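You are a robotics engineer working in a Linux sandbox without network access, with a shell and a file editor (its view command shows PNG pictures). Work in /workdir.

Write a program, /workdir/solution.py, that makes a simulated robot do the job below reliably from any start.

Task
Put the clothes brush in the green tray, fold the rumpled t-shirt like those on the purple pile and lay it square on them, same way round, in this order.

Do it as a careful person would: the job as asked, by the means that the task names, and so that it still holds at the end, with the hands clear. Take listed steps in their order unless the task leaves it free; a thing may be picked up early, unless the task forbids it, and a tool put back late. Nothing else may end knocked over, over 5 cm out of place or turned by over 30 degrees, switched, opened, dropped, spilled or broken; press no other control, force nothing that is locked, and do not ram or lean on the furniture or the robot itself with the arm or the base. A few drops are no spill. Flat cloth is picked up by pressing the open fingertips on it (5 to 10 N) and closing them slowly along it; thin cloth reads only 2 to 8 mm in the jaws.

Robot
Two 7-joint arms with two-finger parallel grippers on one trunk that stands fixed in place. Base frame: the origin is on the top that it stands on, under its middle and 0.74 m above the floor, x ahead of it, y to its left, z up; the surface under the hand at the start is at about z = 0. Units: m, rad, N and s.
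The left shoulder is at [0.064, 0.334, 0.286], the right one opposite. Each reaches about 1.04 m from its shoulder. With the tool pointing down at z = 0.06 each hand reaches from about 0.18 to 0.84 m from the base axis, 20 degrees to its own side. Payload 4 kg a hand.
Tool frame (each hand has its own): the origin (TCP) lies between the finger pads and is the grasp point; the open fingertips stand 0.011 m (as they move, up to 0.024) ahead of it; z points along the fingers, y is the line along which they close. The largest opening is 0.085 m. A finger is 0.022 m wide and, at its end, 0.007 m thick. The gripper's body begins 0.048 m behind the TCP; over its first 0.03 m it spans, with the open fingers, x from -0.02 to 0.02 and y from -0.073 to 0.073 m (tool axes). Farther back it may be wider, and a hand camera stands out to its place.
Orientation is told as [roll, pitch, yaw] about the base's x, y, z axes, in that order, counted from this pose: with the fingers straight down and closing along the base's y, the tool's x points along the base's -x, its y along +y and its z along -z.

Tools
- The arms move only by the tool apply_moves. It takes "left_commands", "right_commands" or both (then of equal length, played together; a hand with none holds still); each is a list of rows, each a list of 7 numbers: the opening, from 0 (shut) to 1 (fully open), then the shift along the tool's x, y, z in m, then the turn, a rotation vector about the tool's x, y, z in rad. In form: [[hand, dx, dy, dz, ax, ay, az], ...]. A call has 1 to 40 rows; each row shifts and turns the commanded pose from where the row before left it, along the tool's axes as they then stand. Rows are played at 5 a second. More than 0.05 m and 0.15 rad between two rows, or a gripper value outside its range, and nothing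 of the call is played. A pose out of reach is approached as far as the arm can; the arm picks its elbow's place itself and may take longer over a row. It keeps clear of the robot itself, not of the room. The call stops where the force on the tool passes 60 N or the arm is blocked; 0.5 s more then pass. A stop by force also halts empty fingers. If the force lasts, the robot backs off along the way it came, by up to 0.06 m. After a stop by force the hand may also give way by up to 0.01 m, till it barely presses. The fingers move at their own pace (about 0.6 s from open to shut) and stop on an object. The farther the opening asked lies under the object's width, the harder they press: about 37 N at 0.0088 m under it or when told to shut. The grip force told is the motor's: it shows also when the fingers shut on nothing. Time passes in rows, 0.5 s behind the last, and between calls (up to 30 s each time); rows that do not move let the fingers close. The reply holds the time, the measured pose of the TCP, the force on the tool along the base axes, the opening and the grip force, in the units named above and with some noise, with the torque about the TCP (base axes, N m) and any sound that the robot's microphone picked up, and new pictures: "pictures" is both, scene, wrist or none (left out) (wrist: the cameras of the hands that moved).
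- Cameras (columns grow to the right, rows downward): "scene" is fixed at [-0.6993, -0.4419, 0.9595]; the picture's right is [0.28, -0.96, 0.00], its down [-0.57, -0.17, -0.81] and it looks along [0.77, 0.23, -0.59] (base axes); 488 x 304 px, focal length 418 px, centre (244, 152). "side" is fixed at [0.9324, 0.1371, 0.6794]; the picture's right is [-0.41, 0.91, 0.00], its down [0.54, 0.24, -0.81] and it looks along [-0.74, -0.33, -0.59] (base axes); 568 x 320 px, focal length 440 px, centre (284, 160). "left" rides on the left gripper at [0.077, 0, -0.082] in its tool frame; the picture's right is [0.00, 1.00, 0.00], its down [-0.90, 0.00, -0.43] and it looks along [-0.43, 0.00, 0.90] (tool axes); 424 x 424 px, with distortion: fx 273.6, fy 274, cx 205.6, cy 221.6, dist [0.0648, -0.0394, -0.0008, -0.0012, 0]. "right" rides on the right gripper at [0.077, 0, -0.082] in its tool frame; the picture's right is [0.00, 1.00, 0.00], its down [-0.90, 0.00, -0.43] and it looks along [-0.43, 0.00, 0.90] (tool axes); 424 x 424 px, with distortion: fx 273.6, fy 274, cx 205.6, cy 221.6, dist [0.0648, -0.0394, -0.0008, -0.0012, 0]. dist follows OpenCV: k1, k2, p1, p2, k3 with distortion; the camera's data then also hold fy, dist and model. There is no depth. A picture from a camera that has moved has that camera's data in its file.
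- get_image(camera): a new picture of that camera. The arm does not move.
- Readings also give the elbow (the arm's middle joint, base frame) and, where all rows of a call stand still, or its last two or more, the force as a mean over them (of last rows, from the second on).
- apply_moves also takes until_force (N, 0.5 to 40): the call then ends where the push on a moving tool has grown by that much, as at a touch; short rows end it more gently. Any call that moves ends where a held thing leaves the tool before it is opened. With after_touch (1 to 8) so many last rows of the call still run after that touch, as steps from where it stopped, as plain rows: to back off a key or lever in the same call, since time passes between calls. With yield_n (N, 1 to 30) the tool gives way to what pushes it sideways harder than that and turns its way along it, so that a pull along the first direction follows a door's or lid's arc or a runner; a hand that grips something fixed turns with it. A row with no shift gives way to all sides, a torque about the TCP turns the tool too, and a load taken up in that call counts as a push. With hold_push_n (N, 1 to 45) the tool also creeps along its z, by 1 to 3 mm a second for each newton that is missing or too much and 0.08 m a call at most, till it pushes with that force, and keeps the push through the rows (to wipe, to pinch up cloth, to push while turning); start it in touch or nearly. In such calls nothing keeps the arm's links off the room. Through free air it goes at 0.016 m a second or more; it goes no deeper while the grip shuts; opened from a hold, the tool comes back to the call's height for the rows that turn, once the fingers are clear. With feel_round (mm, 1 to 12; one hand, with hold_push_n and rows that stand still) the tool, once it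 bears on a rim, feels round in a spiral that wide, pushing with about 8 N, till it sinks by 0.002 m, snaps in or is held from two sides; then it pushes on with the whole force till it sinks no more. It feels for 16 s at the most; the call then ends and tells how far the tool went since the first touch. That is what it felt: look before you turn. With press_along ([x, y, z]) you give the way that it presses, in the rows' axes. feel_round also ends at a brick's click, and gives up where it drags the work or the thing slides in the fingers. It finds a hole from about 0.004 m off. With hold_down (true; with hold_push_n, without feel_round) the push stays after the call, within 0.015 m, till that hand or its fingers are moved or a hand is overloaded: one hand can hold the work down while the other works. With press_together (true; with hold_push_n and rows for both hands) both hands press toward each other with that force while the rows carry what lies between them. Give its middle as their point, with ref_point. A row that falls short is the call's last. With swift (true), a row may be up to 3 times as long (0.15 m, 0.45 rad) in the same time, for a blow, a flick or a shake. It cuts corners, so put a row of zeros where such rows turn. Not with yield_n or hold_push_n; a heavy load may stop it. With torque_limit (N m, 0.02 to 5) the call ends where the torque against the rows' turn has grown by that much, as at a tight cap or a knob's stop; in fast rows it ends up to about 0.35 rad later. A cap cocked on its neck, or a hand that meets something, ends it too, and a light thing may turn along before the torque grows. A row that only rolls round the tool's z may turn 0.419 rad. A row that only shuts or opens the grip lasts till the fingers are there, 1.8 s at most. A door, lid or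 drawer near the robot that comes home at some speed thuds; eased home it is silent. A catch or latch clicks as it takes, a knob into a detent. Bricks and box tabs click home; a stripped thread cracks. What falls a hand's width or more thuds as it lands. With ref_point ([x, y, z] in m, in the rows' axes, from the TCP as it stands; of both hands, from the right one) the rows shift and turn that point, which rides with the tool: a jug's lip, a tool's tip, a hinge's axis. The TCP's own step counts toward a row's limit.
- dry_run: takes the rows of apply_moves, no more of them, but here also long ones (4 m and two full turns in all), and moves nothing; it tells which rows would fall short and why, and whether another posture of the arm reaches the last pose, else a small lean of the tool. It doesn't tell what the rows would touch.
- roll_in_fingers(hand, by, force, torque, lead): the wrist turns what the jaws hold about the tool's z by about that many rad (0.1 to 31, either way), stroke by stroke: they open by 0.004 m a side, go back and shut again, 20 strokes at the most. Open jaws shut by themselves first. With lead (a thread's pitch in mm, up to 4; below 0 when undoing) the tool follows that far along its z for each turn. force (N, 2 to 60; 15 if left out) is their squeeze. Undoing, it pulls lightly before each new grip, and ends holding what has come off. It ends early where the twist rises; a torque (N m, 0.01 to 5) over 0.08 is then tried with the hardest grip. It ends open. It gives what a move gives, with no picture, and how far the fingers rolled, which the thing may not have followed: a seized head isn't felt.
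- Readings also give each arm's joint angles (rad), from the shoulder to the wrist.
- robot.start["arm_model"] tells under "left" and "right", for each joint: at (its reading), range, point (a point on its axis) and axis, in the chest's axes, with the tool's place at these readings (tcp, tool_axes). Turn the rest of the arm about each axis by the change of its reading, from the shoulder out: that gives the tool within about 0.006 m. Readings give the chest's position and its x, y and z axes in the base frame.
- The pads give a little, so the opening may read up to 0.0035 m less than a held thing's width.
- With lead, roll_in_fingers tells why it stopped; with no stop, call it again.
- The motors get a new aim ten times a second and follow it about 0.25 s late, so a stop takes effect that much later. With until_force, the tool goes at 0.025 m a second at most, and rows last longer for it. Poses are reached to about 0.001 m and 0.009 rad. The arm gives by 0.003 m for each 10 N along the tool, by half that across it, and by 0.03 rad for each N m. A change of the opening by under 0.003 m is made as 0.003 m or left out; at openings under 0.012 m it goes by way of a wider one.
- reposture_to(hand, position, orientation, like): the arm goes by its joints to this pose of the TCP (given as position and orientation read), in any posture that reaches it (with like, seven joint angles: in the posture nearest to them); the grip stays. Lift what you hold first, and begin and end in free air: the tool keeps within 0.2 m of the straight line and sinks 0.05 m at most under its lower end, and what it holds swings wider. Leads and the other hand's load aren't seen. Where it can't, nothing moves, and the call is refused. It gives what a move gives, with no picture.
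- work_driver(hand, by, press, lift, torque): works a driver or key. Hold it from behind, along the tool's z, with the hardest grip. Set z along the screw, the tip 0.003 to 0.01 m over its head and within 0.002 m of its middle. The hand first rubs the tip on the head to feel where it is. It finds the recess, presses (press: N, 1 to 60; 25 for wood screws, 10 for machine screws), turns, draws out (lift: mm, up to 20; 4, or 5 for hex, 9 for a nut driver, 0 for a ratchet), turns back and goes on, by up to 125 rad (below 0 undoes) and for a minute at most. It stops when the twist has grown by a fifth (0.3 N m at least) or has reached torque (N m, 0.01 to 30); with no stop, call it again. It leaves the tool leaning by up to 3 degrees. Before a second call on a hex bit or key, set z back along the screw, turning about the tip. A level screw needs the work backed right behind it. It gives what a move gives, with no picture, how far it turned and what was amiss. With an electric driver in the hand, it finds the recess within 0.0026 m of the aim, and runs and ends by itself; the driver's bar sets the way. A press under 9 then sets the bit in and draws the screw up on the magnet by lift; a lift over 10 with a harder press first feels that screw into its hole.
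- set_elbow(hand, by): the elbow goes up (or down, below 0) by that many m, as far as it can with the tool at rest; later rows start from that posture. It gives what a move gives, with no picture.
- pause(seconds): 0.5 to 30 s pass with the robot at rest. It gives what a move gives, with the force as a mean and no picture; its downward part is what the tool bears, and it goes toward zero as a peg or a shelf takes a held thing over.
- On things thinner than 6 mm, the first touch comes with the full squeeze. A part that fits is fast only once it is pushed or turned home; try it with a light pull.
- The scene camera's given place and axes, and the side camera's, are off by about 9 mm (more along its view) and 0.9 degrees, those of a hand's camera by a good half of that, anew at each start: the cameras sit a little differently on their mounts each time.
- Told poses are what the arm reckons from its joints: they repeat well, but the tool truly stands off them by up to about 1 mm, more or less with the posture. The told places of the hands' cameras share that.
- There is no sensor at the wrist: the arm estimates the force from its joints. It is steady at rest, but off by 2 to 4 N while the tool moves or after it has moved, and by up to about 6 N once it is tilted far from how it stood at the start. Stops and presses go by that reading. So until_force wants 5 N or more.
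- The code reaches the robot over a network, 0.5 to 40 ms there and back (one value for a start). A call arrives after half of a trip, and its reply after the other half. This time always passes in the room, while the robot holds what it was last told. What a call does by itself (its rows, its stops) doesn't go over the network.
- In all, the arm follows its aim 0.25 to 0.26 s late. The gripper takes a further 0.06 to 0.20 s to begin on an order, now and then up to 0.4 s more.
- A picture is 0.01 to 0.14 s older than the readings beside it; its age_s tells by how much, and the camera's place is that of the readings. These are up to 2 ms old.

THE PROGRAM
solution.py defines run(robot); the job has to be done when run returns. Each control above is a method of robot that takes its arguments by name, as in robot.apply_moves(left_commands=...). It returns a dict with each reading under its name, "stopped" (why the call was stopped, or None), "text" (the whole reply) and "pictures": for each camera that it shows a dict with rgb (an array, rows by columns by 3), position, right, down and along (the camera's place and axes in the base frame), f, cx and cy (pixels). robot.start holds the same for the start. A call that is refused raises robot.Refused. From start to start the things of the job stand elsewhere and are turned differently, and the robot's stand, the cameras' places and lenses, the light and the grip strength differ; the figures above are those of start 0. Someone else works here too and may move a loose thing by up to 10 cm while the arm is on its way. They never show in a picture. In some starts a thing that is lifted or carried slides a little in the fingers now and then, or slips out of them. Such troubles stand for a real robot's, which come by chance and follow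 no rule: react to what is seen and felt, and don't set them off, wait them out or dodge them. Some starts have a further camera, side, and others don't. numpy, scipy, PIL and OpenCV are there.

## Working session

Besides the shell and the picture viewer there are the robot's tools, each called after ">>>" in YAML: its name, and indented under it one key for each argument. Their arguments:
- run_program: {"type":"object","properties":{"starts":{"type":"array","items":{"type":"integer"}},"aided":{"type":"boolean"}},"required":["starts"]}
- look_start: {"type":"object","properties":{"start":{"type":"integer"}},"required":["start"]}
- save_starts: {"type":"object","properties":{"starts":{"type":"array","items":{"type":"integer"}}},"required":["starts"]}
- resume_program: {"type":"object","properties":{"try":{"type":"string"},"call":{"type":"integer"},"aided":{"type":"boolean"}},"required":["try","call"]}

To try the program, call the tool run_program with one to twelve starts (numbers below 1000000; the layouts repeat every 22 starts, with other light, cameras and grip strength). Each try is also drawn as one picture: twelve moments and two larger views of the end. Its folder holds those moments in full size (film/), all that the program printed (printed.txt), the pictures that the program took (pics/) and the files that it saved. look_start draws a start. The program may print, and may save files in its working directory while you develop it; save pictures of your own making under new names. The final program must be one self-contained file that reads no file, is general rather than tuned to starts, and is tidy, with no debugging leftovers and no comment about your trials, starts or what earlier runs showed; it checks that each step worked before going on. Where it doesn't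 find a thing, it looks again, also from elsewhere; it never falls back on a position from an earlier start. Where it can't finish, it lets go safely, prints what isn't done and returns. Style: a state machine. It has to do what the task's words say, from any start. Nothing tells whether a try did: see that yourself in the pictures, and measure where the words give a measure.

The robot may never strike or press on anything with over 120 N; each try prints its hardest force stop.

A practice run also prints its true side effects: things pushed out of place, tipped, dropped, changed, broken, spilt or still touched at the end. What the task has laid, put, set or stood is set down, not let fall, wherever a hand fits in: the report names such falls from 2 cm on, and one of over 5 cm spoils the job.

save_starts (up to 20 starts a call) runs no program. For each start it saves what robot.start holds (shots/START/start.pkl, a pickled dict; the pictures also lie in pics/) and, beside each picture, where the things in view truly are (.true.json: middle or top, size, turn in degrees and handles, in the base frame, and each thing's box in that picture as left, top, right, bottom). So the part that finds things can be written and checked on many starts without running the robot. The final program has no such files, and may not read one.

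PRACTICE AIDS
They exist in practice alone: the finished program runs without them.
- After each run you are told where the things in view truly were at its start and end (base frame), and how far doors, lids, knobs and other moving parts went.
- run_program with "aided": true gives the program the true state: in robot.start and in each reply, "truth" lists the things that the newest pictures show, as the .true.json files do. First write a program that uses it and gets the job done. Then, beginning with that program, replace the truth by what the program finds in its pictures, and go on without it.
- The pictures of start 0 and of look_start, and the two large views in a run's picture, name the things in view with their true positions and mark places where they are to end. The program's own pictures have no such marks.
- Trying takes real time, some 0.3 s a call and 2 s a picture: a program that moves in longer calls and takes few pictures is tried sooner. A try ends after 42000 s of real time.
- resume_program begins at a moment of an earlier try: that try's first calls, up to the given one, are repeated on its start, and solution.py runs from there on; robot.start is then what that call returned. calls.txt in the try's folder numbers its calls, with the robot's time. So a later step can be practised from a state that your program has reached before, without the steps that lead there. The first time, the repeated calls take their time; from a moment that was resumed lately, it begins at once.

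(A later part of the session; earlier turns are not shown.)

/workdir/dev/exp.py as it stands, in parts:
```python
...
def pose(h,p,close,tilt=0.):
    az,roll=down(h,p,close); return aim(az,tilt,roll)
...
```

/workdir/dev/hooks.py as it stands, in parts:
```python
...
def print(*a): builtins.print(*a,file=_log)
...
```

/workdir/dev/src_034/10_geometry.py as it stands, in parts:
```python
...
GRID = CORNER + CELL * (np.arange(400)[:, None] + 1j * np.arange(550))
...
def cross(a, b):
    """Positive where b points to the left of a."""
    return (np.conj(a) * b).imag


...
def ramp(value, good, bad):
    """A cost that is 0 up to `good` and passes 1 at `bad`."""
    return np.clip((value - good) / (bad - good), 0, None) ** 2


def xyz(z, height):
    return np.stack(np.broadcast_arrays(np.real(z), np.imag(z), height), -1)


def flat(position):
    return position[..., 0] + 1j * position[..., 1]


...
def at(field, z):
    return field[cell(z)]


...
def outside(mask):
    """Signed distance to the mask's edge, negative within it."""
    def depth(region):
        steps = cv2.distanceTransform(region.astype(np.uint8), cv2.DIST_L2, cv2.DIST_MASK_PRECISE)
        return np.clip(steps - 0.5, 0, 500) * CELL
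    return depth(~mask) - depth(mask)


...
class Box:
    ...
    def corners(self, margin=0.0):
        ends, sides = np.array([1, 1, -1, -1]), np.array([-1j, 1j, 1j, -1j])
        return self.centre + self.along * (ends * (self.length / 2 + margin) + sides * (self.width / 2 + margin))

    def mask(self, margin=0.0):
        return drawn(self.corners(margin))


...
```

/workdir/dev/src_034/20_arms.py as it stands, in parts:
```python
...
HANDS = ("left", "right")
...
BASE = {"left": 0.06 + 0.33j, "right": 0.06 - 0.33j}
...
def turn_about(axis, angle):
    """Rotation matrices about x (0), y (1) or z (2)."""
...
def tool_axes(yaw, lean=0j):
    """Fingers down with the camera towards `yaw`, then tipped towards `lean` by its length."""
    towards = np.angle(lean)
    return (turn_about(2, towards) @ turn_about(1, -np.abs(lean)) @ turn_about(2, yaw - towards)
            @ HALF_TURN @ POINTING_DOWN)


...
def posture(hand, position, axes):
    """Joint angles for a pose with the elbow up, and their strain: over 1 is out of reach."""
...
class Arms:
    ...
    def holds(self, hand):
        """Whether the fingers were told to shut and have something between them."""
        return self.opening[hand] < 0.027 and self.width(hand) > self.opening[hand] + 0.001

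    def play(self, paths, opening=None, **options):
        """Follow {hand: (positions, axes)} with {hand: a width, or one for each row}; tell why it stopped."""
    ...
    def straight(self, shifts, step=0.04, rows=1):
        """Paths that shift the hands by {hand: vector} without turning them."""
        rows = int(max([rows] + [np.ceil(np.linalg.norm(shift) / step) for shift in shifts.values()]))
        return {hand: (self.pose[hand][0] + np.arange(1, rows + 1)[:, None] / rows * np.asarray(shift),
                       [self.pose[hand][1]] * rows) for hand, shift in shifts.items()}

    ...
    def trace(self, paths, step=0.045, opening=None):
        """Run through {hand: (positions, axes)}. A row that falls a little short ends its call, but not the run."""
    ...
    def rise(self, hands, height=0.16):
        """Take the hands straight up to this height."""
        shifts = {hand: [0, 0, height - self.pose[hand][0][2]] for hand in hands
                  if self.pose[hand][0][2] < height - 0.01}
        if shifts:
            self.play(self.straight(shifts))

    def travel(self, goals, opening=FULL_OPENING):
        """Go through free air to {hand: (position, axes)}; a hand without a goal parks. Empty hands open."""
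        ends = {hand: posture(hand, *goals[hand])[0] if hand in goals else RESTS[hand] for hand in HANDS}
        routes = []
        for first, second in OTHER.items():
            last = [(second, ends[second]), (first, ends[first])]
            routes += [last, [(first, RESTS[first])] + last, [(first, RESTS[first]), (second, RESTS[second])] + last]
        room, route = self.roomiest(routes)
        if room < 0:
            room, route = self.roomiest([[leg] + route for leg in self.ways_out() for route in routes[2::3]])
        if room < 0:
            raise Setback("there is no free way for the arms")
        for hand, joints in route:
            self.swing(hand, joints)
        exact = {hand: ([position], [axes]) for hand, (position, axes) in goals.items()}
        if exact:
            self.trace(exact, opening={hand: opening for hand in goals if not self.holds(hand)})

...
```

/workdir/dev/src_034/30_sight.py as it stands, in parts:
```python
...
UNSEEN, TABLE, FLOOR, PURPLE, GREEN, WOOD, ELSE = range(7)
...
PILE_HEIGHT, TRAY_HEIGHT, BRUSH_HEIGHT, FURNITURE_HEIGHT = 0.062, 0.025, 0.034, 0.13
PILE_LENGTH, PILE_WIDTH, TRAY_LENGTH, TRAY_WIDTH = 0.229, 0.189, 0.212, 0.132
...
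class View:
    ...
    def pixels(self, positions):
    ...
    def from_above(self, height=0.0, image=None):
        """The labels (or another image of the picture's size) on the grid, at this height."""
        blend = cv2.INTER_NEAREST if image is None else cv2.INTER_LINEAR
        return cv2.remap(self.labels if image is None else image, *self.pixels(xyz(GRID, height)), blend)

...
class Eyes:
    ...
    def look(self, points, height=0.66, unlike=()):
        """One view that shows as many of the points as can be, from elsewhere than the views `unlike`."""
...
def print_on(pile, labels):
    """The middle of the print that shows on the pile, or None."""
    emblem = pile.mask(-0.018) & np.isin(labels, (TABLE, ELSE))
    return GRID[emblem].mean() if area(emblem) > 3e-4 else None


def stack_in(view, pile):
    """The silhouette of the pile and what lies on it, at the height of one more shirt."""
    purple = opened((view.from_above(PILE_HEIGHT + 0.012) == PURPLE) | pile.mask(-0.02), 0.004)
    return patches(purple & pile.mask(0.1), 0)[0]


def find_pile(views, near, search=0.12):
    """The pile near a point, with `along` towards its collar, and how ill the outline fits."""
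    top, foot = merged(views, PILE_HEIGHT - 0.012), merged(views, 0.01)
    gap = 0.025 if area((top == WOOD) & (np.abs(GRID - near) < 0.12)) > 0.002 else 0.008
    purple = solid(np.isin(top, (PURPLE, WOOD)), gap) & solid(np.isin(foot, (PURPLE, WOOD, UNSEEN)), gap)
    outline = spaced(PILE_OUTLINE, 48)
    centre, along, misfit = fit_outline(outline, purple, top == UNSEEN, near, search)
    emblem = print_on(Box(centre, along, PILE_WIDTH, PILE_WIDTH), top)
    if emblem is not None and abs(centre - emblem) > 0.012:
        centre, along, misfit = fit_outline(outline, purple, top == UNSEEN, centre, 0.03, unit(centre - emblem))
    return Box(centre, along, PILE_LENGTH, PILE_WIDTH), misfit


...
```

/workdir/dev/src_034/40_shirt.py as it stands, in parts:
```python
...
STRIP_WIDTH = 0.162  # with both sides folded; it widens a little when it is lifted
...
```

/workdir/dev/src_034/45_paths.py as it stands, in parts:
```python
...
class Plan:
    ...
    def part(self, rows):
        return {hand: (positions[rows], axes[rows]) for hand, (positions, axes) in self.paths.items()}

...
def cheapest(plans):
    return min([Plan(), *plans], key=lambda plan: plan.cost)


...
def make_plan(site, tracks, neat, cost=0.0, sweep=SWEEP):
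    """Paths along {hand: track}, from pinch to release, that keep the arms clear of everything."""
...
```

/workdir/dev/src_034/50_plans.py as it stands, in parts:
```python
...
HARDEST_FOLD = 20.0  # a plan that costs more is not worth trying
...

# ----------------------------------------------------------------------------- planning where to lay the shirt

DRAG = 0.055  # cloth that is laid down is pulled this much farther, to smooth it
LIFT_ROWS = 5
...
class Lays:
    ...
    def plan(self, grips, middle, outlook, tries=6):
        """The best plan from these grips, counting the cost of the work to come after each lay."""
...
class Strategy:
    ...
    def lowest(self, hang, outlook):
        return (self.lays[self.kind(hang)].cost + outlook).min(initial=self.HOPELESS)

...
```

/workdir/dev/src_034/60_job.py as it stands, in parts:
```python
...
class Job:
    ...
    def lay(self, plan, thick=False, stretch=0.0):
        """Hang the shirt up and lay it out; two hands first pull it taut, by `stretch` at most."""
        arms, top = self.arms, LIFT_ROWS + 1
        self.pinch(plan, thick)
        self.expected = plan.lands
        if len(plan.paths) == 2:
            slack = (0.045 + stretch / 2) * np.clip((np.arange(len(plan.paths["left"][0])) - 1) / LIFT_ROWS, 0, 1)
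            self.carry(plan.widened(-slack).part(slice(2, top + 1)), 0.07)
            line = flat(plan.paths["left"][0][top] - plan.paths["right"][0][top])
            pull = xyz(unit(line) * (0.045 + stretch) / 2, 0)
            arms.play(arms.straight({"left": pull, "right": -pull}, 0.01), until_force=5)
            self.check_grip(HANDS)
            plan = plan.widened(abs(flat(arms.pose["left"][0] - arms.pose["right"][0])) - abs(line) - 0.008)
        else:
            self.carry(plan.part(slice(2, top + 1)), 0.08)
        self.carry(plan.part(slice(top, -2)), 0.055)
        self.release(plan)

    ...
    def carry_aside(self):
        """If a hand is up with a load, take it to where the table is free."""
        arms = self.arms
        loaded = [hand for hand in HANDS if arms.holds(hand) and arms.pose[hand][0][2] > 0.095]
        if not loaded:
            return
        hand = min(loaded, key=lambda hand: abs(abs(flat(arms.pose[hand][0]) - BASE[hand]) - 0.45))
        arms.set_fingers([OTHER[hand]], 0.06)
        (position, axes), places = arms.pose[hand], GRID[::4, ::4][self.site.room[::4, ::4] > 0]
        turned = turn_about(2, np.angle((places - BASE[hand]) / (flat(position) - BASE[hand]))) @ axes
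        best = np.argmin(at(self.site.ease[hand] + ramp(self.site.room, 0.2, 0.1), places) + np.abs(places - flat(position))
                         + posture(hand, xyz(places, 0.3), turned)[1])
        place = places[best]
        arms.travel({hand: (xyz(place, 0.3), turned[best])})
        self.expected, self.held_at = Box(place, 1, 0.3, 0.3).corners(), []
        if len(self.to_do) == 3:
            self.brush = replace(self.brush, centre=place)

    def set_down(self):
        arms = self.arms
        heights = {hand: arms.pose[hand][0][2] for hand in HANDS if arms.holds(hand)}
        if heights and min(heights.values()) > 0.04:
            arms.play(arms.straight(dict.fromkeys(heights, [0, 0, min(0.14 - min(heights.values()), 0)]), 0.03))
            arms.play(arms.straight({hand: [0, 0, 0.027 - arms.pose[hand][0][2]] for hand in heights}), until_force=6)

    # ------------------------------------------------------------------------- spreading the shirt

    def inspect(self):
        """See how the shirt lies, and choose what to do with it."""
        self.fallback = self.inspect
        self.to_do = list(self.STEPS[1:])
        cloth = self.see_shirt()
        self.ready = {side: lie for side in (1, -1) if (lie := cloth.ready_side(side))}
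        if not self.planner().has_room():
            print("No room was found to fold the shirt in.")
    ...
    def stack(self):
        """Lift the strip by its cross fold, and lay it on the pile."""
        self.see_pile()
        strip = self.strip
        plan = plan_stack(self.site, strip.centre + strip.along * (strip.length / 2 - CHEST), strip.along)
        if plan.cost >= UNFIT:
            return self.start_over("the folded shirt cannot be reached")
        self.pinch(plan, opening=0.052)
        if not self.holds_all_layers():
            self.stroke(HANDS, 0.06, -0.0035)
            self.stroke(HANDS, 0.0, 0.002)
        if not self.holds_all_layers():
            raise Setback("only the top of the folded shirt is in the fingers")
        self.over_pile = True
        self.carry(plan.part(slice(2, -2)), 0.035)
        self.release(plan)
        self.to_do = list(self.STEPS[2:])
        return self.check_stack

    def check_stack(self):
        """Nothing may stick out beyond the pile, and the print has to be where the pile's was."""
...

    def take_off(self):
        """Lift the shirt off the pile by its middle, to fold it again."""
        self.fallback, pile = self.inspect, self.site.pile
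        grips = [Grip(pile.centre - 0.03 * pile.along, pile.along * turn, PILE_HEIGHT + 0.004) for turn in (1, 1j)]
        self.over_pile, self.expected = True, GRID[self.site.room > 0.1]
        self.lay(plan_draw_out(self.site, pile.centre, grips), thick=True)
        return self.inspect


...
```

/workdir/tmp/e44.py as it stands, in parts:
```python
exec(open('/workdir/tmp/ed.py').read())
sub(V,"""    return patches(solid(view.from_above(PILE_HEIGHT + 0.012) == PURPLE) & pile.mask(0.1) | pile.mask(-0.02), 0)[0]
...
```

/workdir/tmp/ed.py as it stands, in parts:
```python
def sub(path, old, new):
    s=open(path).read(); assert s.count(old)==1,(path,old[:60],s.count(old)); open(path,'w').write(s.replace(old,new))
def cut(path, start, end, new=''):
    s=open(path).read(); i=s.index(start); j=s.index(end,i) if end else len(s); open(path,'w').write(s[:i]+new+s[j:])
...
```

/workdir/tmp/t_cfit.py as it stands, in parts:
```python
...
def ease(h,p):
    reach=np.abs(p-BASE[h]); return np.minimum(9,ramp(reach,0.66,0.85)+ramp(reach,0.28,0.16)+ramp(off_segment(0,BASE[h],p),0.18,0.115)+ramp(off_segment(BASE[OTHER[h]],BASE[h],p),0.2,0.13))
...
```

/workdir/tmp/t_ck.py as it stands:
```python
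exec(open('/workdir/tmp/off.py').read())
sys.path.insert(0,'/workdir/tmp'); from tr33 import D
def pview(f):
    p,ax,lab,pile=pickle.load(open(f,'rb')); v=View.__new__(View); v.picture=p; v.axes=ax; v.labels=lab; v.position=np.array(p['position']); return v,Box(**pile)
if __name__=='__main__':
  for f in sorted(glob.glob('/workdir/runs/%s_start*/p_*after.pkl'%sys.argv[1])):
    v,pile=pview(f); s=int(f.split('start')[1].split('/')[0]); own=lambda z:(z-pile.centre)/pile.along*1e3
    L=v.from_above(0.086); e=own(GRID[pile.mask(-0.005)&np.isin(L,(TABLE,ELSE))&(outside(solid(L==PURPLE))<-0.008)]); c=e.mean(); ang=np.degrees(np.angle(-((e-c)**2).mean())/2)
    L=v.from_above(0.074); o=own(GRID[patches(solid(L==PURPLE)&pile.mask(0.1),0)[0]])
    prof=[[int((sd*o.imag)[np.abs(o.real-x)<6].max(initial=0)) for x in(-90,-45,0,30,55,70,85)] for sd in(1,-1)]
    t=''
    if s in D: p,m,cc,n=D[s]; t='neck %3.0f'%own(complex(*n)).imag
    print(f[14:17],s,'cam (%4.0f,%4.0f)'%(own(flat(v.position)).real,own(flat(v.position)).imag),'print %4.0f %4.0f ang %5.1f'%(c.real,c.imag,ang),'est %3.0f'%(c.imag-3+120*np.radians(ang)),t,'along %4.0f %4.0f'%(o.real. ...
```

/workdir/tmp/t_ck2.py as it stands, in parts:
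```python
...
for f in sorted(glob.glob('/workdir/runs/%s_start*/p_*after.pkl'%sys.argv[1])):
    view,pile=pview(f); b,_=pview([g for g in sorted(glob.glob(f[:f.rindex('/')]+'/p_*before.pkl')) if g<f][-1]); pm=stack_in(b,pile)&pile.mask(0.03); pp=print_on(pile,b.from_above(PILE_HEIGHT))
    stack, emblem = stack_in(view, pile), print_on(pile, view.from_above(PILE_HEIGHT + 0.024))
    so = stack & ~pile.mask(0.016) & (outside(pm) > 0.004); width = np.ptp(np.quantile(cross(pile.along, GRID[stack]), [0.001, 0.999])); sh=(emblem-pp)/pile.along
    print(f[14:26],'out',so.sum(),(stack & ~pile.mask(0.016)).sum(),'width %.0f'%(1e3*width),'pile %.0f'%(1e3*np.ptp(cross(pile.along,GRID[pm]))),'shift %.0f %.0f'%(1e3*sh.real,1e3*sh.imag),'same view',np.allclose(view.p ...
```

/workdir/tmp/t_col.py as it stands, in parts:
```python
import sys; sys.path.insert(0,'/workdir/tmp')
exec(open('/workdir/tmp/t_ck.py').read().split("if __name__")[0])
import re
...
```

View /workdir/tmp/m.png

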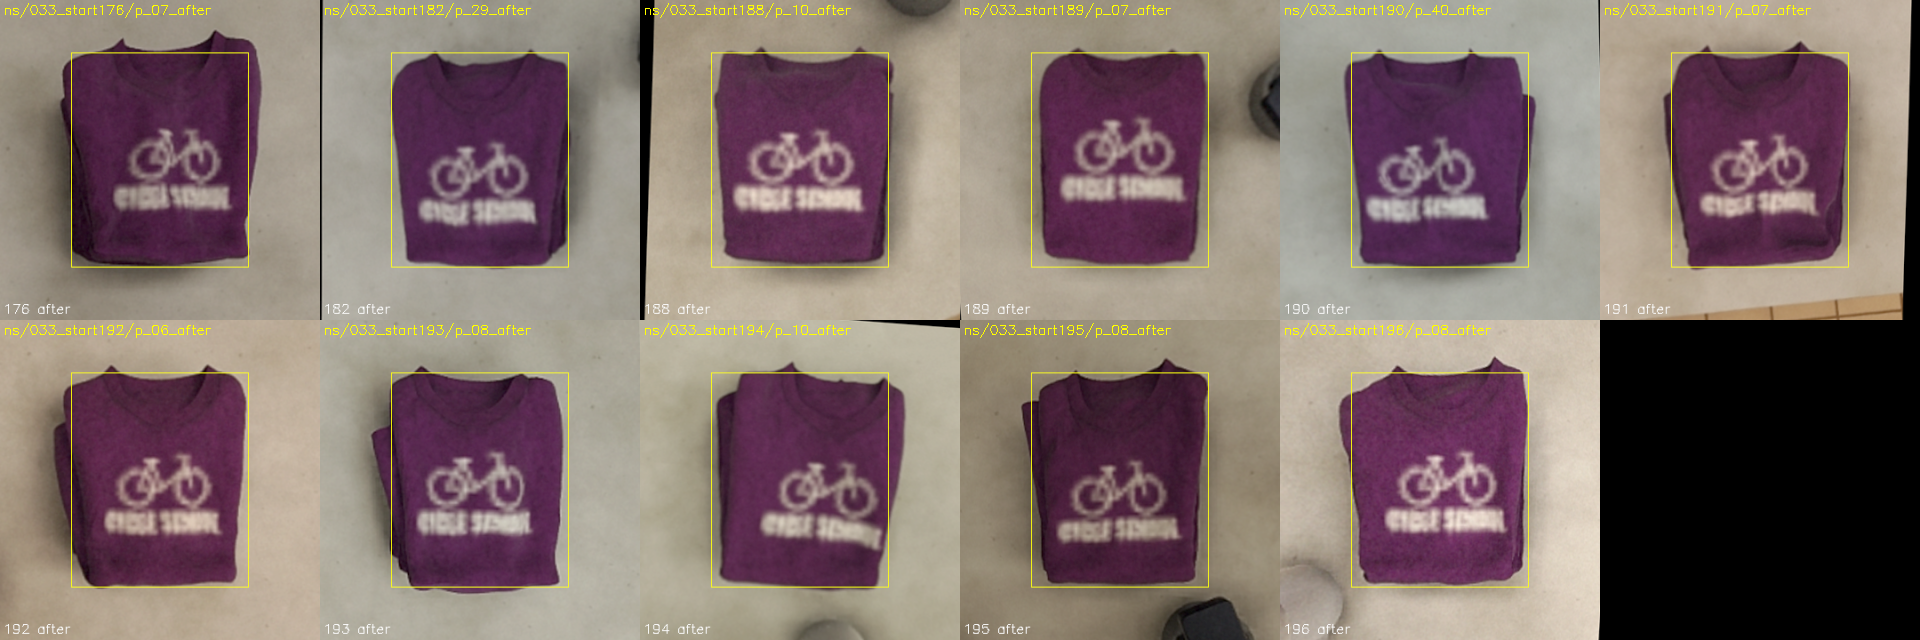

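```bash
cd /workdir; grep -n "foot\": \|^STRIP_WIDTH\|sized = " dev/src_03[1-4]/40_shirt.py | cut -c1-220; grep -n "^CHEST" dev/src_03[1-4]/50_plans.py
```

```text
dev/src_031/40_shirt.py:12:         "shoulder": (0.13 + 0.3735j, unit(-0.51 - 0.86j)), "foot": (0.076 + 0.022j, 0), "yoke": (0.07 + 0.365j, 0)}
dev/src_031/40_shirt.py:14:STRIP_WIDTH = 0.17  # with both sides folded; it widens a little when it is lifted
dev/src_031/40_shirt.py:170:        return {"foot": Grip(self.edge(foot, -1j * lie.turn) + 1j * lie.turn * HOLDS["foot"][0].imag, lie.turn),
dev/src_032/40_shirt.py:13:         "shoulder": (0.13 + 0.384j, unit(-0.51 - 0.86j)), "foot": (0.078 + 0.022j, 0), "yoke": (0.072 + 0.37j, 0)}
dev/src_032/40_shirt.py:15:STRIP_WIDTH = 0.162  # with both sides folded; it widens a little when it is lifted
dev/src_032/40_shirt.py:204:        sized = -0.016 < box.width - STRIP_WIDTH < 0.029 and abs(box.length - NECK.imag) < 0.025
dev/src_033/40_shirt.py:13:         "shoulder": (0.13 + 0.384j, unit(-0.51 - 0.86j)), "foot": (0.078 + 0.022j, 0), "yoke": (0.072 + 0.37j, 0)}
dev/src_033/40_shirt.py:15:STRIP_WIDTH = 0.162  # with both sides folded; it widens a little when it is lifted
dev/src_033/40_shirt.py:204:        sized = -0.016 < box.width - STRIP_WIDTH < 0.029 and abs(box.length - NECK.imag) < 0.025
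dev/src_034/40_shirt.py:13:         "shoulder": (0.13 + 0.384j, unit(-0.51 - 0.86j)), "foot": (0.07 + 0.022j, 0), "yoke": (0.072 + 0.37j, 0)}
dev/src_034/40_shirt.py:15:STRIP_WIDTH = 0.162  # with both sides folded; it widens a little when it is lifted
dev/src_034/40_shirt.py:204:        sized = -0.019 < box.width - STRIP_WIDTH < 0.02 and abs(box.length - NECK.imag) < 0.025
dev/src_031/50_plans.py:9:CHEST, CHEST_SPAN = 0.224, 0.1  # from the collar to the cross fold, and between the two pinches on it
dev/src_032/50_plans.py:9:CHEST, CHEST_SPAN = 0.224, 0.1  # from the collar to the cross fold, and between the two pinches on it
dev/src_033/50_plans.py:9:CHEST, CHEST_SPAN = 0.224, 0.1  # from the collar to the cross fold, and between the two pinches on it
dev/src_034/50_plans.py:9:CHEST, CHEST_SPAN = 0.224, 0.1  # from the collar to the cross fold, and between the two pinches on it
```

```bash
cd /workdir; for s in 211 219 209 206 203; do echo $s; grep -n "squared\|== stack" runs/034_start$s/log.txt | cut -c1-200; wc -l runs/034_start$s/calls.txt; done; ls runs | tail -40 | tr '\n' ' '; ls runs/*/f_*.png | sed 's/.*\/f_[0-9]*_//' | sort | uniq -c
```

```text
211
204:  squared 0.432 x 0.166 ragged 5/-2 turn 0.2 widths [169 160 158 153 155] print (0.082,-0.001)
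205:== stack t 403.9
234 runs/034_start211/calls.txt
219
190:  squared 0.431 x 0.161 ragged 7/-4 turn -1.0 widths [160 157 155 152 156] print (0.077,0.007)
191:== stack t 362.4
213 runs/034_start219/calls.txt
209
202:  squared 0.429 x 0.164 ragged 4/-3 turn -0.4 widths [159 156 157 155 164] print (0.068,-0.000)
203:== stack t 411.1
230 runs/034_start209/calls.txt
206
318:  squared 0.428 x 0.155 ragged 5/-7 turn 2.2 widths [154 150 147 147 147] print (0.075,-0.002)
319:== stack t 613.4
291 runs/034_start206/calls.txt
203
195:  squared 0.427 x 0.147 ragged 4/-3 turn -1.7 widths [146 142 141 141 149] print (0.081,0.003)
196:== stack t 409.7
224 runs/034_start203/calls.txt
031_start131 031_start132 031_start138 031_start144 032_start155 032_start156 032_start158 032_start159 032_start160 032_start161 032_start162 032_start163 032_start164 032_start165 032_start166 032_start175 033_start176 033_start179 033_start182 033_start188 033_start189 033_start190 033_start191 033_start192 033_start193 033_start194 033_start195 033_start196 034_start199 034_start200 034_start202 034_start203 034_start205 034_start206 034_start207 034_start208 034_start209 034_start211 034_start213 034_start219      57 after.png
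      1 runs/014_start81/f_scene_03.png
      1 runs/014_start81/f_scene_05.png
      1 runs/014_start81/f_scene_07.png
      1 runs/014_start81/f_scene_09.png
      1 runs/014_start81/f_scene_11.png
      1 runs/014_start81/f_scene_13.png
      1 runs/014_start81/f_side_04.png
      1 runs/014_start81/f_side_06.png
      1 runs/014_start81/f_side_08.png
      1 runs/014_start81/f_side_10.png
      1 runs/014_start81/f_side_12.png
      1 runs/014_start81/f_side_14.png
      1 runs/015_start81/f_scene_03.png
      1 runs/015_start81/f_scene_05.png
      1 runs/015_start81/f_scene_07.png
      1 runs/015_start81/f_scene_09.png
      1 runs/015_start81/f_scene_11.png
      1 runs/015_start81/f_side_04.png
      1 runs/015_start81/f_side_06.png
      1 runs/015_start81/f_side_08.png
      1 runs/015_start81/f_side_10.png
      1 runs/015_start81/f_side_12.png
      1 runs/016_start81/f_scene_02.png
      1 runs/016_start81/f_side_03.png
      1 runs/017_start81/f_scene_02.png
      1 runs/017_start81/f_scene_04.png
      1 runs/017_start81/f_scene_06.png
      1 runs/017_start81/f_side_03.png
      1 runs/017_start81/f_side_05.png
      1 runs/017_start81/f_side_07.png
      1 runs/018_start81/f_scene_02.png
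      1 runs/018_start81/f_scene_04.png
      1 runs/018_start81/f_scene_06.png
      1 runs/018_start81/f_scene_08.png
      1 runs/018_start81/f_scene_10.png
      1 runs/018_start81/f_side_03.png
      1 runs/018_start81/f_side_05.png
      1 runs/018_start81/f_side_07.png
      1 runs/018_start81/f_side_09.png
      1 runs/018_start81/f_side_11.png
      1 runs/019_start81/f_scene_02.png
      1 runs/019_start81/f_scene_04.png
      1 runs/019_start81/f_scene_06.png
      1 runs/019_start81/f_scene_08.png
      1 runs/019_start81/f_side_03.png
      1 runs/019_start81/f_side_05.png
      1 runs/019_start81/f_side_07.png
      1 runs/019_start81/f_side_09.png
      1 runs/020_start81/f_scene_02.png
      1 runs/020_start81/f_scene_04.png
      1 runs/020_start81/f_scene_06.png
      1 runs/020_start81/f_scene_08.png
      1 runs/020_start81/f_scene_10.png
      1 runs/020_start81/f_scene_12.png
      1 runs/020_start81/f_side_03.png
      1 runs/020_start81/f_side_05.png
      1 runs/020_start81/f_side_07.png
      1 runs/020_start81/f_side_09.png
      1 runs/020_start81/f_side_11.png
      1 runs/020_start81/f_side_13.png
      1 runs/022_start81/f_scene_02.png
      1 runs/022_start81/f_scene_04.png
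      1 runs/022_start81/f_scene_07.png
      1 runs/022_start81/f_scene_09.png
      1 runs/022_start81/f_scene_12.png
      1 runs/022_start81/f_scene_14.png
      1 runs/022_start81/f_scene_16.png
      1 runs/022_start81/f_scene_18.png
      1 runs/022_start81/f_side_03.png
      1 runs/022_start81/f_side_05.png
      1 runs/022_start81/f_side_08.png
      1 runs/022_start81/f_side_10.png
      1 runs/022_start81/f_side_13.png
      1 runs/022_start81/f_side_15.png
      1 runs/022_start81/f_side_17.png
      1 runs/022_start81/f_side_19.png
      1 runs/023_start81/f_scene_04.png
      1 runs/023_start81/f_scene_06.png
      1 runs/023_start81/f_scene_08.png
      1 runs/023_start81/f_scene_11.png
      1 runs/023_start81/f_side_05.png
      1 runs/023_start81/f_side_07.png
      1 runs/023_start81/f_side_09.png
      1 runs/023_start81/f_side_12.png
      1 runs/024_start81/f_scene_02.png
      1 runs/024_start81/f_scene_04.png
      1 runs/024_start81/f_scene_06.png
      1 runs/024_start81/f_scene_08.png
      1 runs/024_start81/f_side_03.png
      1 runs/024_start81/f_side_05.png
      1 runs/024_start81/f_side_07.png
      1 runs/024_start81/f_side_09.png
      1 runs/026_start81/f_scene_01.png
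      1 runs/026_start81/f_scene_04.png
      1 runs/026_start81/f_scene_06.png
      1 runs/026_start81/f_scene_08.png
      1 runs/026_start81/f_side_02.png
      1 runs/026_start81/f_side_05.png
      1 runs/026_start81/f_side_07.png
      1 runs/026_start81/f_side_09.png
      1 runs/027_start81/f_scene_01.png
      1 runs/027_start81/f_scene_03.png
      1 runs/027_start81/f_scene_05.png
      1 runs/027_start81/f_scene_07.png
      1 runs/027_start81/f_scene_09.png
      1 runs/027_start81/f_side_02.png
      1 runs/027_start81/f_side_04.png
      1 runs/027_start81/f_side_06.png
      1 runs/027_start81/f_side_08.png
      1 runs/027_start81/f_side_10.png
      1 runs/028_start81/f_scene_01.png
      1 runs/028_start81/f_scene_03.png
      1 runs/028_start81/f_scene_05.png
      1 runs/028_start81/f_scene_07.png
      1 runs/028_start81/f_scene_09.png
      1 runs/028_start81/f_side_02.png
      1 runs/028_start81/f_side_04.png
      1 runs/028_start81/f_side_06.png
      1 runs/028_start81/f_side_08.png
      1 runs/028_start81/f_side_10.png
      1 runs/029_start81/f_scene_02.png
      1 runs/029_start81/f_scene_04.png
      1 runs/029_start81/f_side_03.png
      1 runs/029_start81/f_side_05.png
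```

```bash
cd /workdir; cat tmp/ed.py; cat > tmp/e1.py <<'E'
exec(open('/workdir/tmp/ed.py').read())
sub(S,'"foot": (0.07 + 0.022j, 0), "yoke": (0.072 + 0.37j, 0)}','"foot": (0.078 + 0.022j, 0), "yoke": (0.072 + 0.37j, 0)}')
sub(S,'sized = -0.019 < box.width - STRIP_WIDTH < 0.02 and','sized = -0.016 < box.width - STRIP_WIDTH < 0.027 and')
sub(A,'''    def travel(self, goals''','''    def lowest(self, hand, height):
        """How low the arm can take its hand straight down, on the way to this height."""
        position, axes = self.pose[hand]
        heights = np.linspace(position[2], height, 30)
        strain = posture(hand, xyz(flat(position), heights), axes)[1]
        return heights[np.append(strain[1:] > 1.3, True).argmax()]

    def travel(self, goals''')
cut(J,'''        turned = turn_about(2, np.angle((places''','''        place = places[best]''','''        if len(self.to_do) == 3:  # the brush stays level
            turned = turn_about(2, np.angle((places - BASE[hand]) / (flat(position) - BASE[hand]))) @ axes
        else:
            turned = tool_axes(np.angle(places - BASE[hand]))
        best = np.argmin(at(self.site.ease[hand] + ramp(self.site.room, 0.2, 0.1), places)
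                         + sum(posture(hand, xyz(places, height), turned)[1] for height in (0.03, 0.3))
                         + np.abs(places - flat(position)))
''')
cut(J,'''        heights = {hand: arms.pose[hand][0][2] for hand in HANDS if arms.holds(hand)}''','''
    # ------------------------------------------------------------------------- spreading''','''        loaded = [hand for hand in HANDS if arms.holds(hand)]
        for height, options in ((0.14, {}), (0.027, {"until_force": 6})):
            drops = {hand: arms.pose[hand][0][2] - arms.lowest(hand, height) for hand in loaded}
            if min(drops.values(), default=0) > 0.012:
                arms.play(arms.straight({hand: [0, 0, -drop] for hand, drop in drops.items()}, 0.03), **options)
''')
sub(J,'''"right": -pull}, 0.01), until_force=5)''','''"right": -pull}, 0.0025), until_force=5)''')
sub(V,'''def find_pile(views''','''def collar_aside(view, pile):
    """How far the top collar is from the pile's middle line. Its two tips are small peaks of the outline."""
    along, across = np.arange(0.06, 0.15, 0.001), np.linspace(-0.1, 0.1, 101)
    points = xyz(pile.centre + pile.along * (along[:, None] + 1j * across), PILE_HEIGHT + 0.006)
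    outline = np.sum(cv2.remap(view.labels, *view.pixels(points), cv2.INTER_NEAREST) == PURPLE, 0, float)
    peaks = ndimage.gaussian_filter1d(ndimage.maximum_filter1d(ndimage.white_tophat(outline, 11), 3), 1)
    return max(across[30:-30], key=lambda middle: np.interp([middle - 0.052, middle + 0.052], across, peaks).sum())


def find_pile(views''')
sub(P,'''

# ----------------------------------------------------------------------------- planning where to lay''','''

def plan_pats(site):
    """Touch the stacked shirt with one hand's open fingers: on its sleeves, its middle and its cross fold."""
    pile = site.pile
    spots = xyz(pile.centre + pile.along * np.array([0.04, 0.012, -0.09]), PILE_HEIGHT + 0.006)
    track = np.column_stack([spots, np.full(len(spots), np.angle(1j * pile.along))])
    return cheapest(make_plan(site, {hand: track}, neat=True, sweep=0) for hand in HANDS)


# ----------------------------------------------------------------------------- planning where to lay''')
cut(J,'''        return self.check_stack

    def check_stack''','''    def take_off''','''        return self.pat_down

    def pat_down(self):
        """Press the shirt lightly, so that its layers settle."""
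        self.fallback, arms, plan = self.check_stack, self.arms, plan_pats(self.site)
        if plan.cost < HARDEST_FOLD:
            arms.travel(plan.part(0), 0.07)
            for hand, poses in plan.part(slice(1, -2)).items():
                for position, axes in zip(*poses):
                    arms.trace({hand: ([position + [0, 0, 0.04]], [axes])})
                    arms.play(arms.straight({hand: [0, 0, -0.046]}, rows=2), until_force=6)
                    arms.rise([hand], position[2] + 0.04)
            arms.rise(plan.paths, 0.2)
        return self.check_stack

    def untidiness(self, view):
        """The worst fault of the stacked shirt, as a share of what is allowed."""
        pile = self.site.pile
        stack, emblem = stack_in(view, pile), print_on(pile, view.from_above(PILE_HEIGHT + 0.024))
        if emblem is None:
            return np.inf
        beyond = np.sort(outside(pile.mask()) * (stack & (outside(self.pile_mask) > 0.004)), axis=None)[-5]
        width = np.ptp(np.quantile(cross(pile.along, GRID[stack]), [0.001, 0.999]))
        shift = (emblem - self.pile_print) / pile.along
        return max(beyond / 0.015, abs(width - PILE_WIDTH) / 0.025, abs(collar_aside(view, pile)) / 0.023,
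                   abs(shift.real) / 0.035, abs(shift.imag) / 0.023)

    def check_stack(self):
        """Do it again if the shirt lies untidily, or, early in the job, if it is only just tidy enough."""
        self.fallback = self.check_stack
        fault = self.untidiness(self.eyes.look(self.site.pile.corners(0.03), 0.5))
        if fault < (0.8 if self.pinches < self.MAX_PINCHES / 3 else 1):
            self.to_do = []
            return None
        print("The shirt does not lie neatly on the pile.")
        return self.take_off if self.pinches < self.MAX_PINCHES - 15 else None

''')
E
python3 tmp/e1.py; diff -r dev/src dev/src_034 | head -150
cat > tmp/t_ck3.py <<'E'
import sys; sys.path.insert(0,'/workdir/tmp')
exec(open('/workdir/tmp/t_ck.py').read().split("if __name__")[0])
for f in sorted(glob.glob('/workdir/runs/%s_start*/p_*after.pkl'%sys.argv[1])):
    view,pile=pview(f); b,_=pview([g for g in sorted(glob.glob(f[:f.rindex('/')]+'/p_*before.pkl')) if g<f][-1]); pm=stack_in(b,pile)&pile.mask(0.03); pp=print_on(pile,b.from_above(PILE_HEIGHT))
    stack, emblem = stack_in(view, pile), print_on(pile, view.from_above(PILE_HEIGHT + 0.024))
    beyond = np.sort(outside(pile.mask()) * (stack & (outside(pm) > 0.004)), axis=None)[-5]; width = np.ptp(np.quantile(cross(pile.along, GRID[stack]), [0.001, 0.999])); sh=(emblem-pp)/pile.along; c=collar_aside(view,pile)
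    print(f[14:31],'out %3.0f'%(1e3*beyond),'width %.0f'%(1e3*width),'pile %.0f'%(1e3*np.ptp(cross(pile.along,GRID[pm]))),'shift %3.0f %3.0f'%(1e3*sh.real,1e3*sh.imag),'collar %3.0f (pile %3.0f)'%(1e3*c,1e3*collar_aside(b,pile)),'fault %.2f'%max(beyond / 0.015, abs(width - PILE_WIDTH) / 0.025, abs(c) / 0.023, abs(sh.real) / 0.035, abs(sh.imag) / 0.023))
E
python3 tmp/t_ck3.py '03[34]'
```

```text
def sub(path, old, new):
    s=open(path).read(); assert s.count(old)==1,(path,old[:60],s.count(old)); open(path,'w').write(s.replace(old,new))
def cut(path, start, end, new=''):
    s=open(path).read(); i=s.index(start); j=s.index(end,i) if end else len(s); open(path,'w').write(s[:i]+new+s[j:])
G,A,V,S,W,B,P,J=['/workdir/dev/src/'+n+'.py' for n in '10_geometry 20_arms 30_sight 40_shirt 45_paths 48_brush 50_plans 60_job'.split()]
diff -r dev/src/20_arms.py dev/src_034/20_arms.py
240,246d239
<     def lowest(self, hand, height):
<         """How low the arm can take its hand straight down, on the way to this height."""
<         position, axes = self.pose[hand]
<         heights = np.linspace(position[2], height, 30)
<         strain = posture(hand, xyz(flat(position), heights), axes)[1]
<         return heights[np.append(strain[1:] > 1.3, True).argmax()]
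< 
diff -r dev/src/30_sight.py dev/src_034/30_sight.py
248,256d247
< def collar_aside(view, pile):
<     """How far the top collar is from the pile's middle line. Its two tips are small peaks of the outline."""
<     along, across = np.arange(0.06, 0.15, 0.001), np.linspace(-0.1, 0.1, 101)
<     points = xyz(pile.centre + pile.along * (along[:, None] + 1j * across), PILE_HEIGHT + 0.006)
<     outline = np.sum(cv2.remap(view.labels, *view.pixels(points), cv2.INTER_NEAREST) == PURPLE, 0, float)
<     peaks = ndimage.gaussian_filter1d(ndimage.maximum_filter1d(ndimage.white_tophat(outline, 11), 3), 1)
<     return max(across[30:-30], key=lambda middle: np.interp([middle - 0.052, middle + 0.052], across, peaks).sum())
< 
< 
diff -r dev/src/40_shirt.py dev/src_034/40_shirt.py
13c13
<          "shoulder": (0.13 + 0.384j, unit(-0.51 - 0.86j)), "foot": (0.078 + 0.022j, 0), "yoke": (0.072 + 0.37j, 0)}
---
>          "shoulder": (0.13 + 0.384j, unit(-0.51 - 0.86j)), "foot": (0.07 + 0.022j, 0), "yoke": (0.072 + 0.37j, 0)}
204c204
<         sized = -0.016 < box.width - STRIP_WIDTH < 0.027 and abs(box.length - NECK.imag) < 0.025
---
>         sized = -0.019 < box.width - STRIP_WIDTH < 0.02 and abs(box.length - NECK.imag) < 0.025
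diff -r dev/src/50_plans.py dev/src_034/50_plans.py
45,52d44
< def plan_pats(site):
<     """Touch the stacked shirt with one hand's open fingers: on its sleeves, its middle and its cross fold."""
<     pile = site.pile
<     spots = xyz(pile.centre + pile.along * np.array([0.04, 0.012, -0.09]), PILE_HEIGHT + 0.006)
<     track = np.column_stack([spots, np.full(len(spots), np.angle(1j * pile.along))])
<     return cheapest(make_plan(site, {hand: track}, neat=True, sweep=0) for hand in HANDS)
< 
< 
diff -r dev/src/60_job.py dev/src_034/60_job.py
245c245
<             arms.play(arms.straight({"left": pull, "right": -pull}, 0.0025), until_force=5)
---
>             arms.play(arms.straight({"left": pull, "right": -pull}, 0.01), until_force=5)
272,278c272,274
<         if len(self.to_do) == 3:  # the brush stays level
<             turned = turn_about(2, np.angle((places - BASE[hand]) / (flat(position) - BASE[hand]))) @ axes
<         else:
<             turned = tool_axes(np.angle(places - BASE[hand]))
<         best = np.argmin(at(self.site.ease[hand] + ramp(self.site.room, 0.2, 0.1), places)
<                          + sum(posture(hand, xyz(places, height), turned)[1] for height in (0.03, 0.3))
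<                          + np.abs(places - flat(position)))
---
>         turned = turn_about(2, np.angle((places - BASE[hand]) / (flat(position) - BASE[hand]))) @ axes
>         best = np.argmin(at(self.site.ease[hand] + ramp(self.site.room, 0.2, 0.1), places) + np.abs(places - flat(position))
>                          + posture(hand, xyz(places, 0.3), turned)[1])
287,291c283,286
<         loaded = [hand for hand in HANDS if arms.holds(hand)]
<         for height, options in ((0.14, {}), (0.027, {"until_force": 6})):
<             drops = {hand: arms.pose[hand][0][2] - arms.lowest(hand, height) for hand in loaded}
<             if min(drops.values(), default=0) > 0.012:
<                 arms.play(arms.straight({hand: [0, 0, -drop] for hand, drop in drops.items()}, 0.03), **options)
---
>         heights = {hand: arms.pose[hand][0][2] for hand in HANDS if arms.holds(hand)}
>         if heights and min(heights.values()) > 0.04:
>             arms.play(arms.straight(dict.fromkeys(heights, [0, 0, min(0.14 - min(heights.values()), 0)]), 0.03))
>             arms.play(arms.straight({hand: [0, 0, 0.027 - arms.pose[hand][0][2]] for hand in heights}), until_force=6)
448,460d442
<         return self.pat_down
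< 
<     def pat_down(self):
<         """Press the shirt lightly, so that its layers settle."""
<         self.fallback, arms, plan = self.check_stack, self.arms, plan_pats(self.site)
<         if plan.cost < HARDEST_FOLD:
<             arms.travel(plan.part(0), 0.07)
<             for hand, poses in plan.part(slice(1, -2)).items():
<                 for position, axes in zip(*poses):
<                     arms.trace({hand: ([position + [0, 0, 0.04]], [axes])})
<                     arms.play(arms.straight({hand: [0, 0, -0.046]}, rows=2), until_force=6)
<                     arms.rise([hand], position[2] + 0.04)
<             arms.rise(plan.paths, 0.2)
463,465c445,448
<     def untidiness(self, view):
<         """The worst fault of the stacked shirt, as a share of what is allowed."""
<         pile = self.site.pile
---
>     def check_stack(self):
>         """Nothing may stick out beyond the pile, and the print has to be where the pile's was."""
>         self.fallback, pile = self.check_stack, self.site.pile
>         view = self.eyes.look(pile.corners(0.03), 0.5)
467,469c450
<         if emblem is None:
<             return np.inf
<         beyond = np.sort(outside(pile.mask()) * (stack & (outside(self.pile_mask) > 0.004)), axis=None)[-5]
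---
>         sticking_out = stack & ~pile.mask(0.016) & (outside(self.pile_mask) > 0.004)
471,479c452,453
<         shift = (emblem - self.pile_print) / pile.along
<         return max(beyond / 0.015, abs(width - PILE_WIDTH) / 0.025, abs(collar_aside(view, pile)) / 0.023,
<                    abs(shift.real) / 0.035, abs(shift.imag) / 0.023)
< 
<     def check_stack(self):
<         """Do it again if the shirt lies untidily, or, early in the job, if it is only just tidy enough."""
<         self.fallback = self.check_stack
<         fault = self.untidiness(self.eyes.look(self.site.pile.corners(0.03), 0.5))
<         if fault < (0.8 if self.pinches < self.MAX_PINCHES / 3 else 1):
---
>         shift = np.inf if emblem is None else (emblem - self.pile_print) / pile.along
>         if sticking_out.sum() < 5 and width < PILE_WIDTH + 0.025 and abs(shift) < 0.035 and abs(shift.imag) < 0.018:
033_start176/p_07 out  11 width 205 pile 179 shift  17 -10 collar -12 (pile   6) fault 0.71
033_start182/p_29 out   2 width 185 pile 173 shift   5  -2 collar   2 (pile  -2) fault 0.16
033_start188/p_10 out   0 width 181 pile 175 shift   9  -1 collar -10 (pile  -6) fault 0.43
033_start189/p_07 out   0 width 171 pile 168 shift  24  -6 collar  -6 (pile  -2) fault 0.73
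033_start190/p_40 out   6 width 195 pile 172 shift  -0   8 collar  14 (pile   0) fault 0.61
033_start191/p_07 out   2 width 190 pile 171 shift  12   1 collar   4 (pile  -6) fault 0.33
033_start192/p_06 out  12 width 201 pile 177 shift  17  -2 collar  -6 (pile   0) fault 0.83
033_start193/p_08 out  21 width 198 pile 179 shift  19  -6 collar  14 (pile  12) fault 1.42
033_start194/p_10 out   7 width 194 pile 172 shift   9 -25 collar -34 (pile  10) fault 1.48
033_start195/p_08 out   2 width 185 pile 169 shift   1  -1 collar   0 (pile   4) fault 0.17
033_start196/p_08 out   7 width 193 pile 175 shift  11  -9 collar  -6 (pile   2) fault 0.46
034_start199/p_08 out   2 width 185 pile 175 shift  14 -14 collar  -6 (pile   0) fault 0.62
034_start199/p_09 out   2 width 185 pile 175 shift  15 -15 collar  -8 (pile   0) fault 0.63
034_start202/p_09 out   7 width 200 pile 173 shift  11 -13 collar  -2 (pile   4) fault 0.57
034_start202/p_10 out  10 width 202 pile 173 shift  12 -11 collar  -4 (pile   4) fault 0.67
034_start203/p_07 out   0 width 169 pile 172 shift  15   5 collar  14 (pile   2) fault 0.81
034_start203/p_08 out   2 width 170 pile 172 shift  14   4 collar  10 (pile   2) fault 0.76
034_start206/p_12 out   9 width 202 pile 214 shift  13 -13 collar -28 (pile   0) fault 1.22
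034_start206/p_13 out   7 width 200 pile 214 shift  13 -13 collar -30 (pile   0) fault 1.30
034_start207/p_13 out  20 width 209 pile 172 shift   5   5 collar  16 (pile   6) fault 1.30
034_start207/p_14 out  21 width 209 pile 172 shift   4   6 collar  16 (pile   6) fault 1.38
034_start208/p_09 out   6 width 191 pile 177 shift   4  -6 collar  12 (pile  10) fault 0.52
034_start208/p_10 out   6 width 189 pile 177 shift   4  -4 collar  14 (pile  10) fault 0.61
034_start209/p_07 out  14 width 194 pile 176 shift  11 -10 collar -32 (pile  -2) fault 1.39
034_start209/p_08 out  14 width 195 pile 176 shift  11 -11 collar -30 (pile  -2) fault 1.30
034_start211/p_07 out   2 width 189 pile 172 shift  23  -2 collar -14 (pile   2) fault 0.65
034_start211/p_08 out   2 width 188 pile 172 shift  23  -3 collar -14 (pile   2) fault 0.66
034_start213/p_14 out  11 width 195 pile 173 shift  11 -15 collar -16 (pile  -2) fault 0.71
034_start213/p_15 out   9 width 193 pile 173 shift  13 -14 collar -16 (pile  -2) fault 0.70
034_start219/p_07 out   4 width 195 pile 173 shift  13   3 collar   4 (pile  -2) fault 0.36
034_start219/p_08 out   4 width 197 pile 173 shift  15   4 collar   2 (pile  -2) fault 0.42
```

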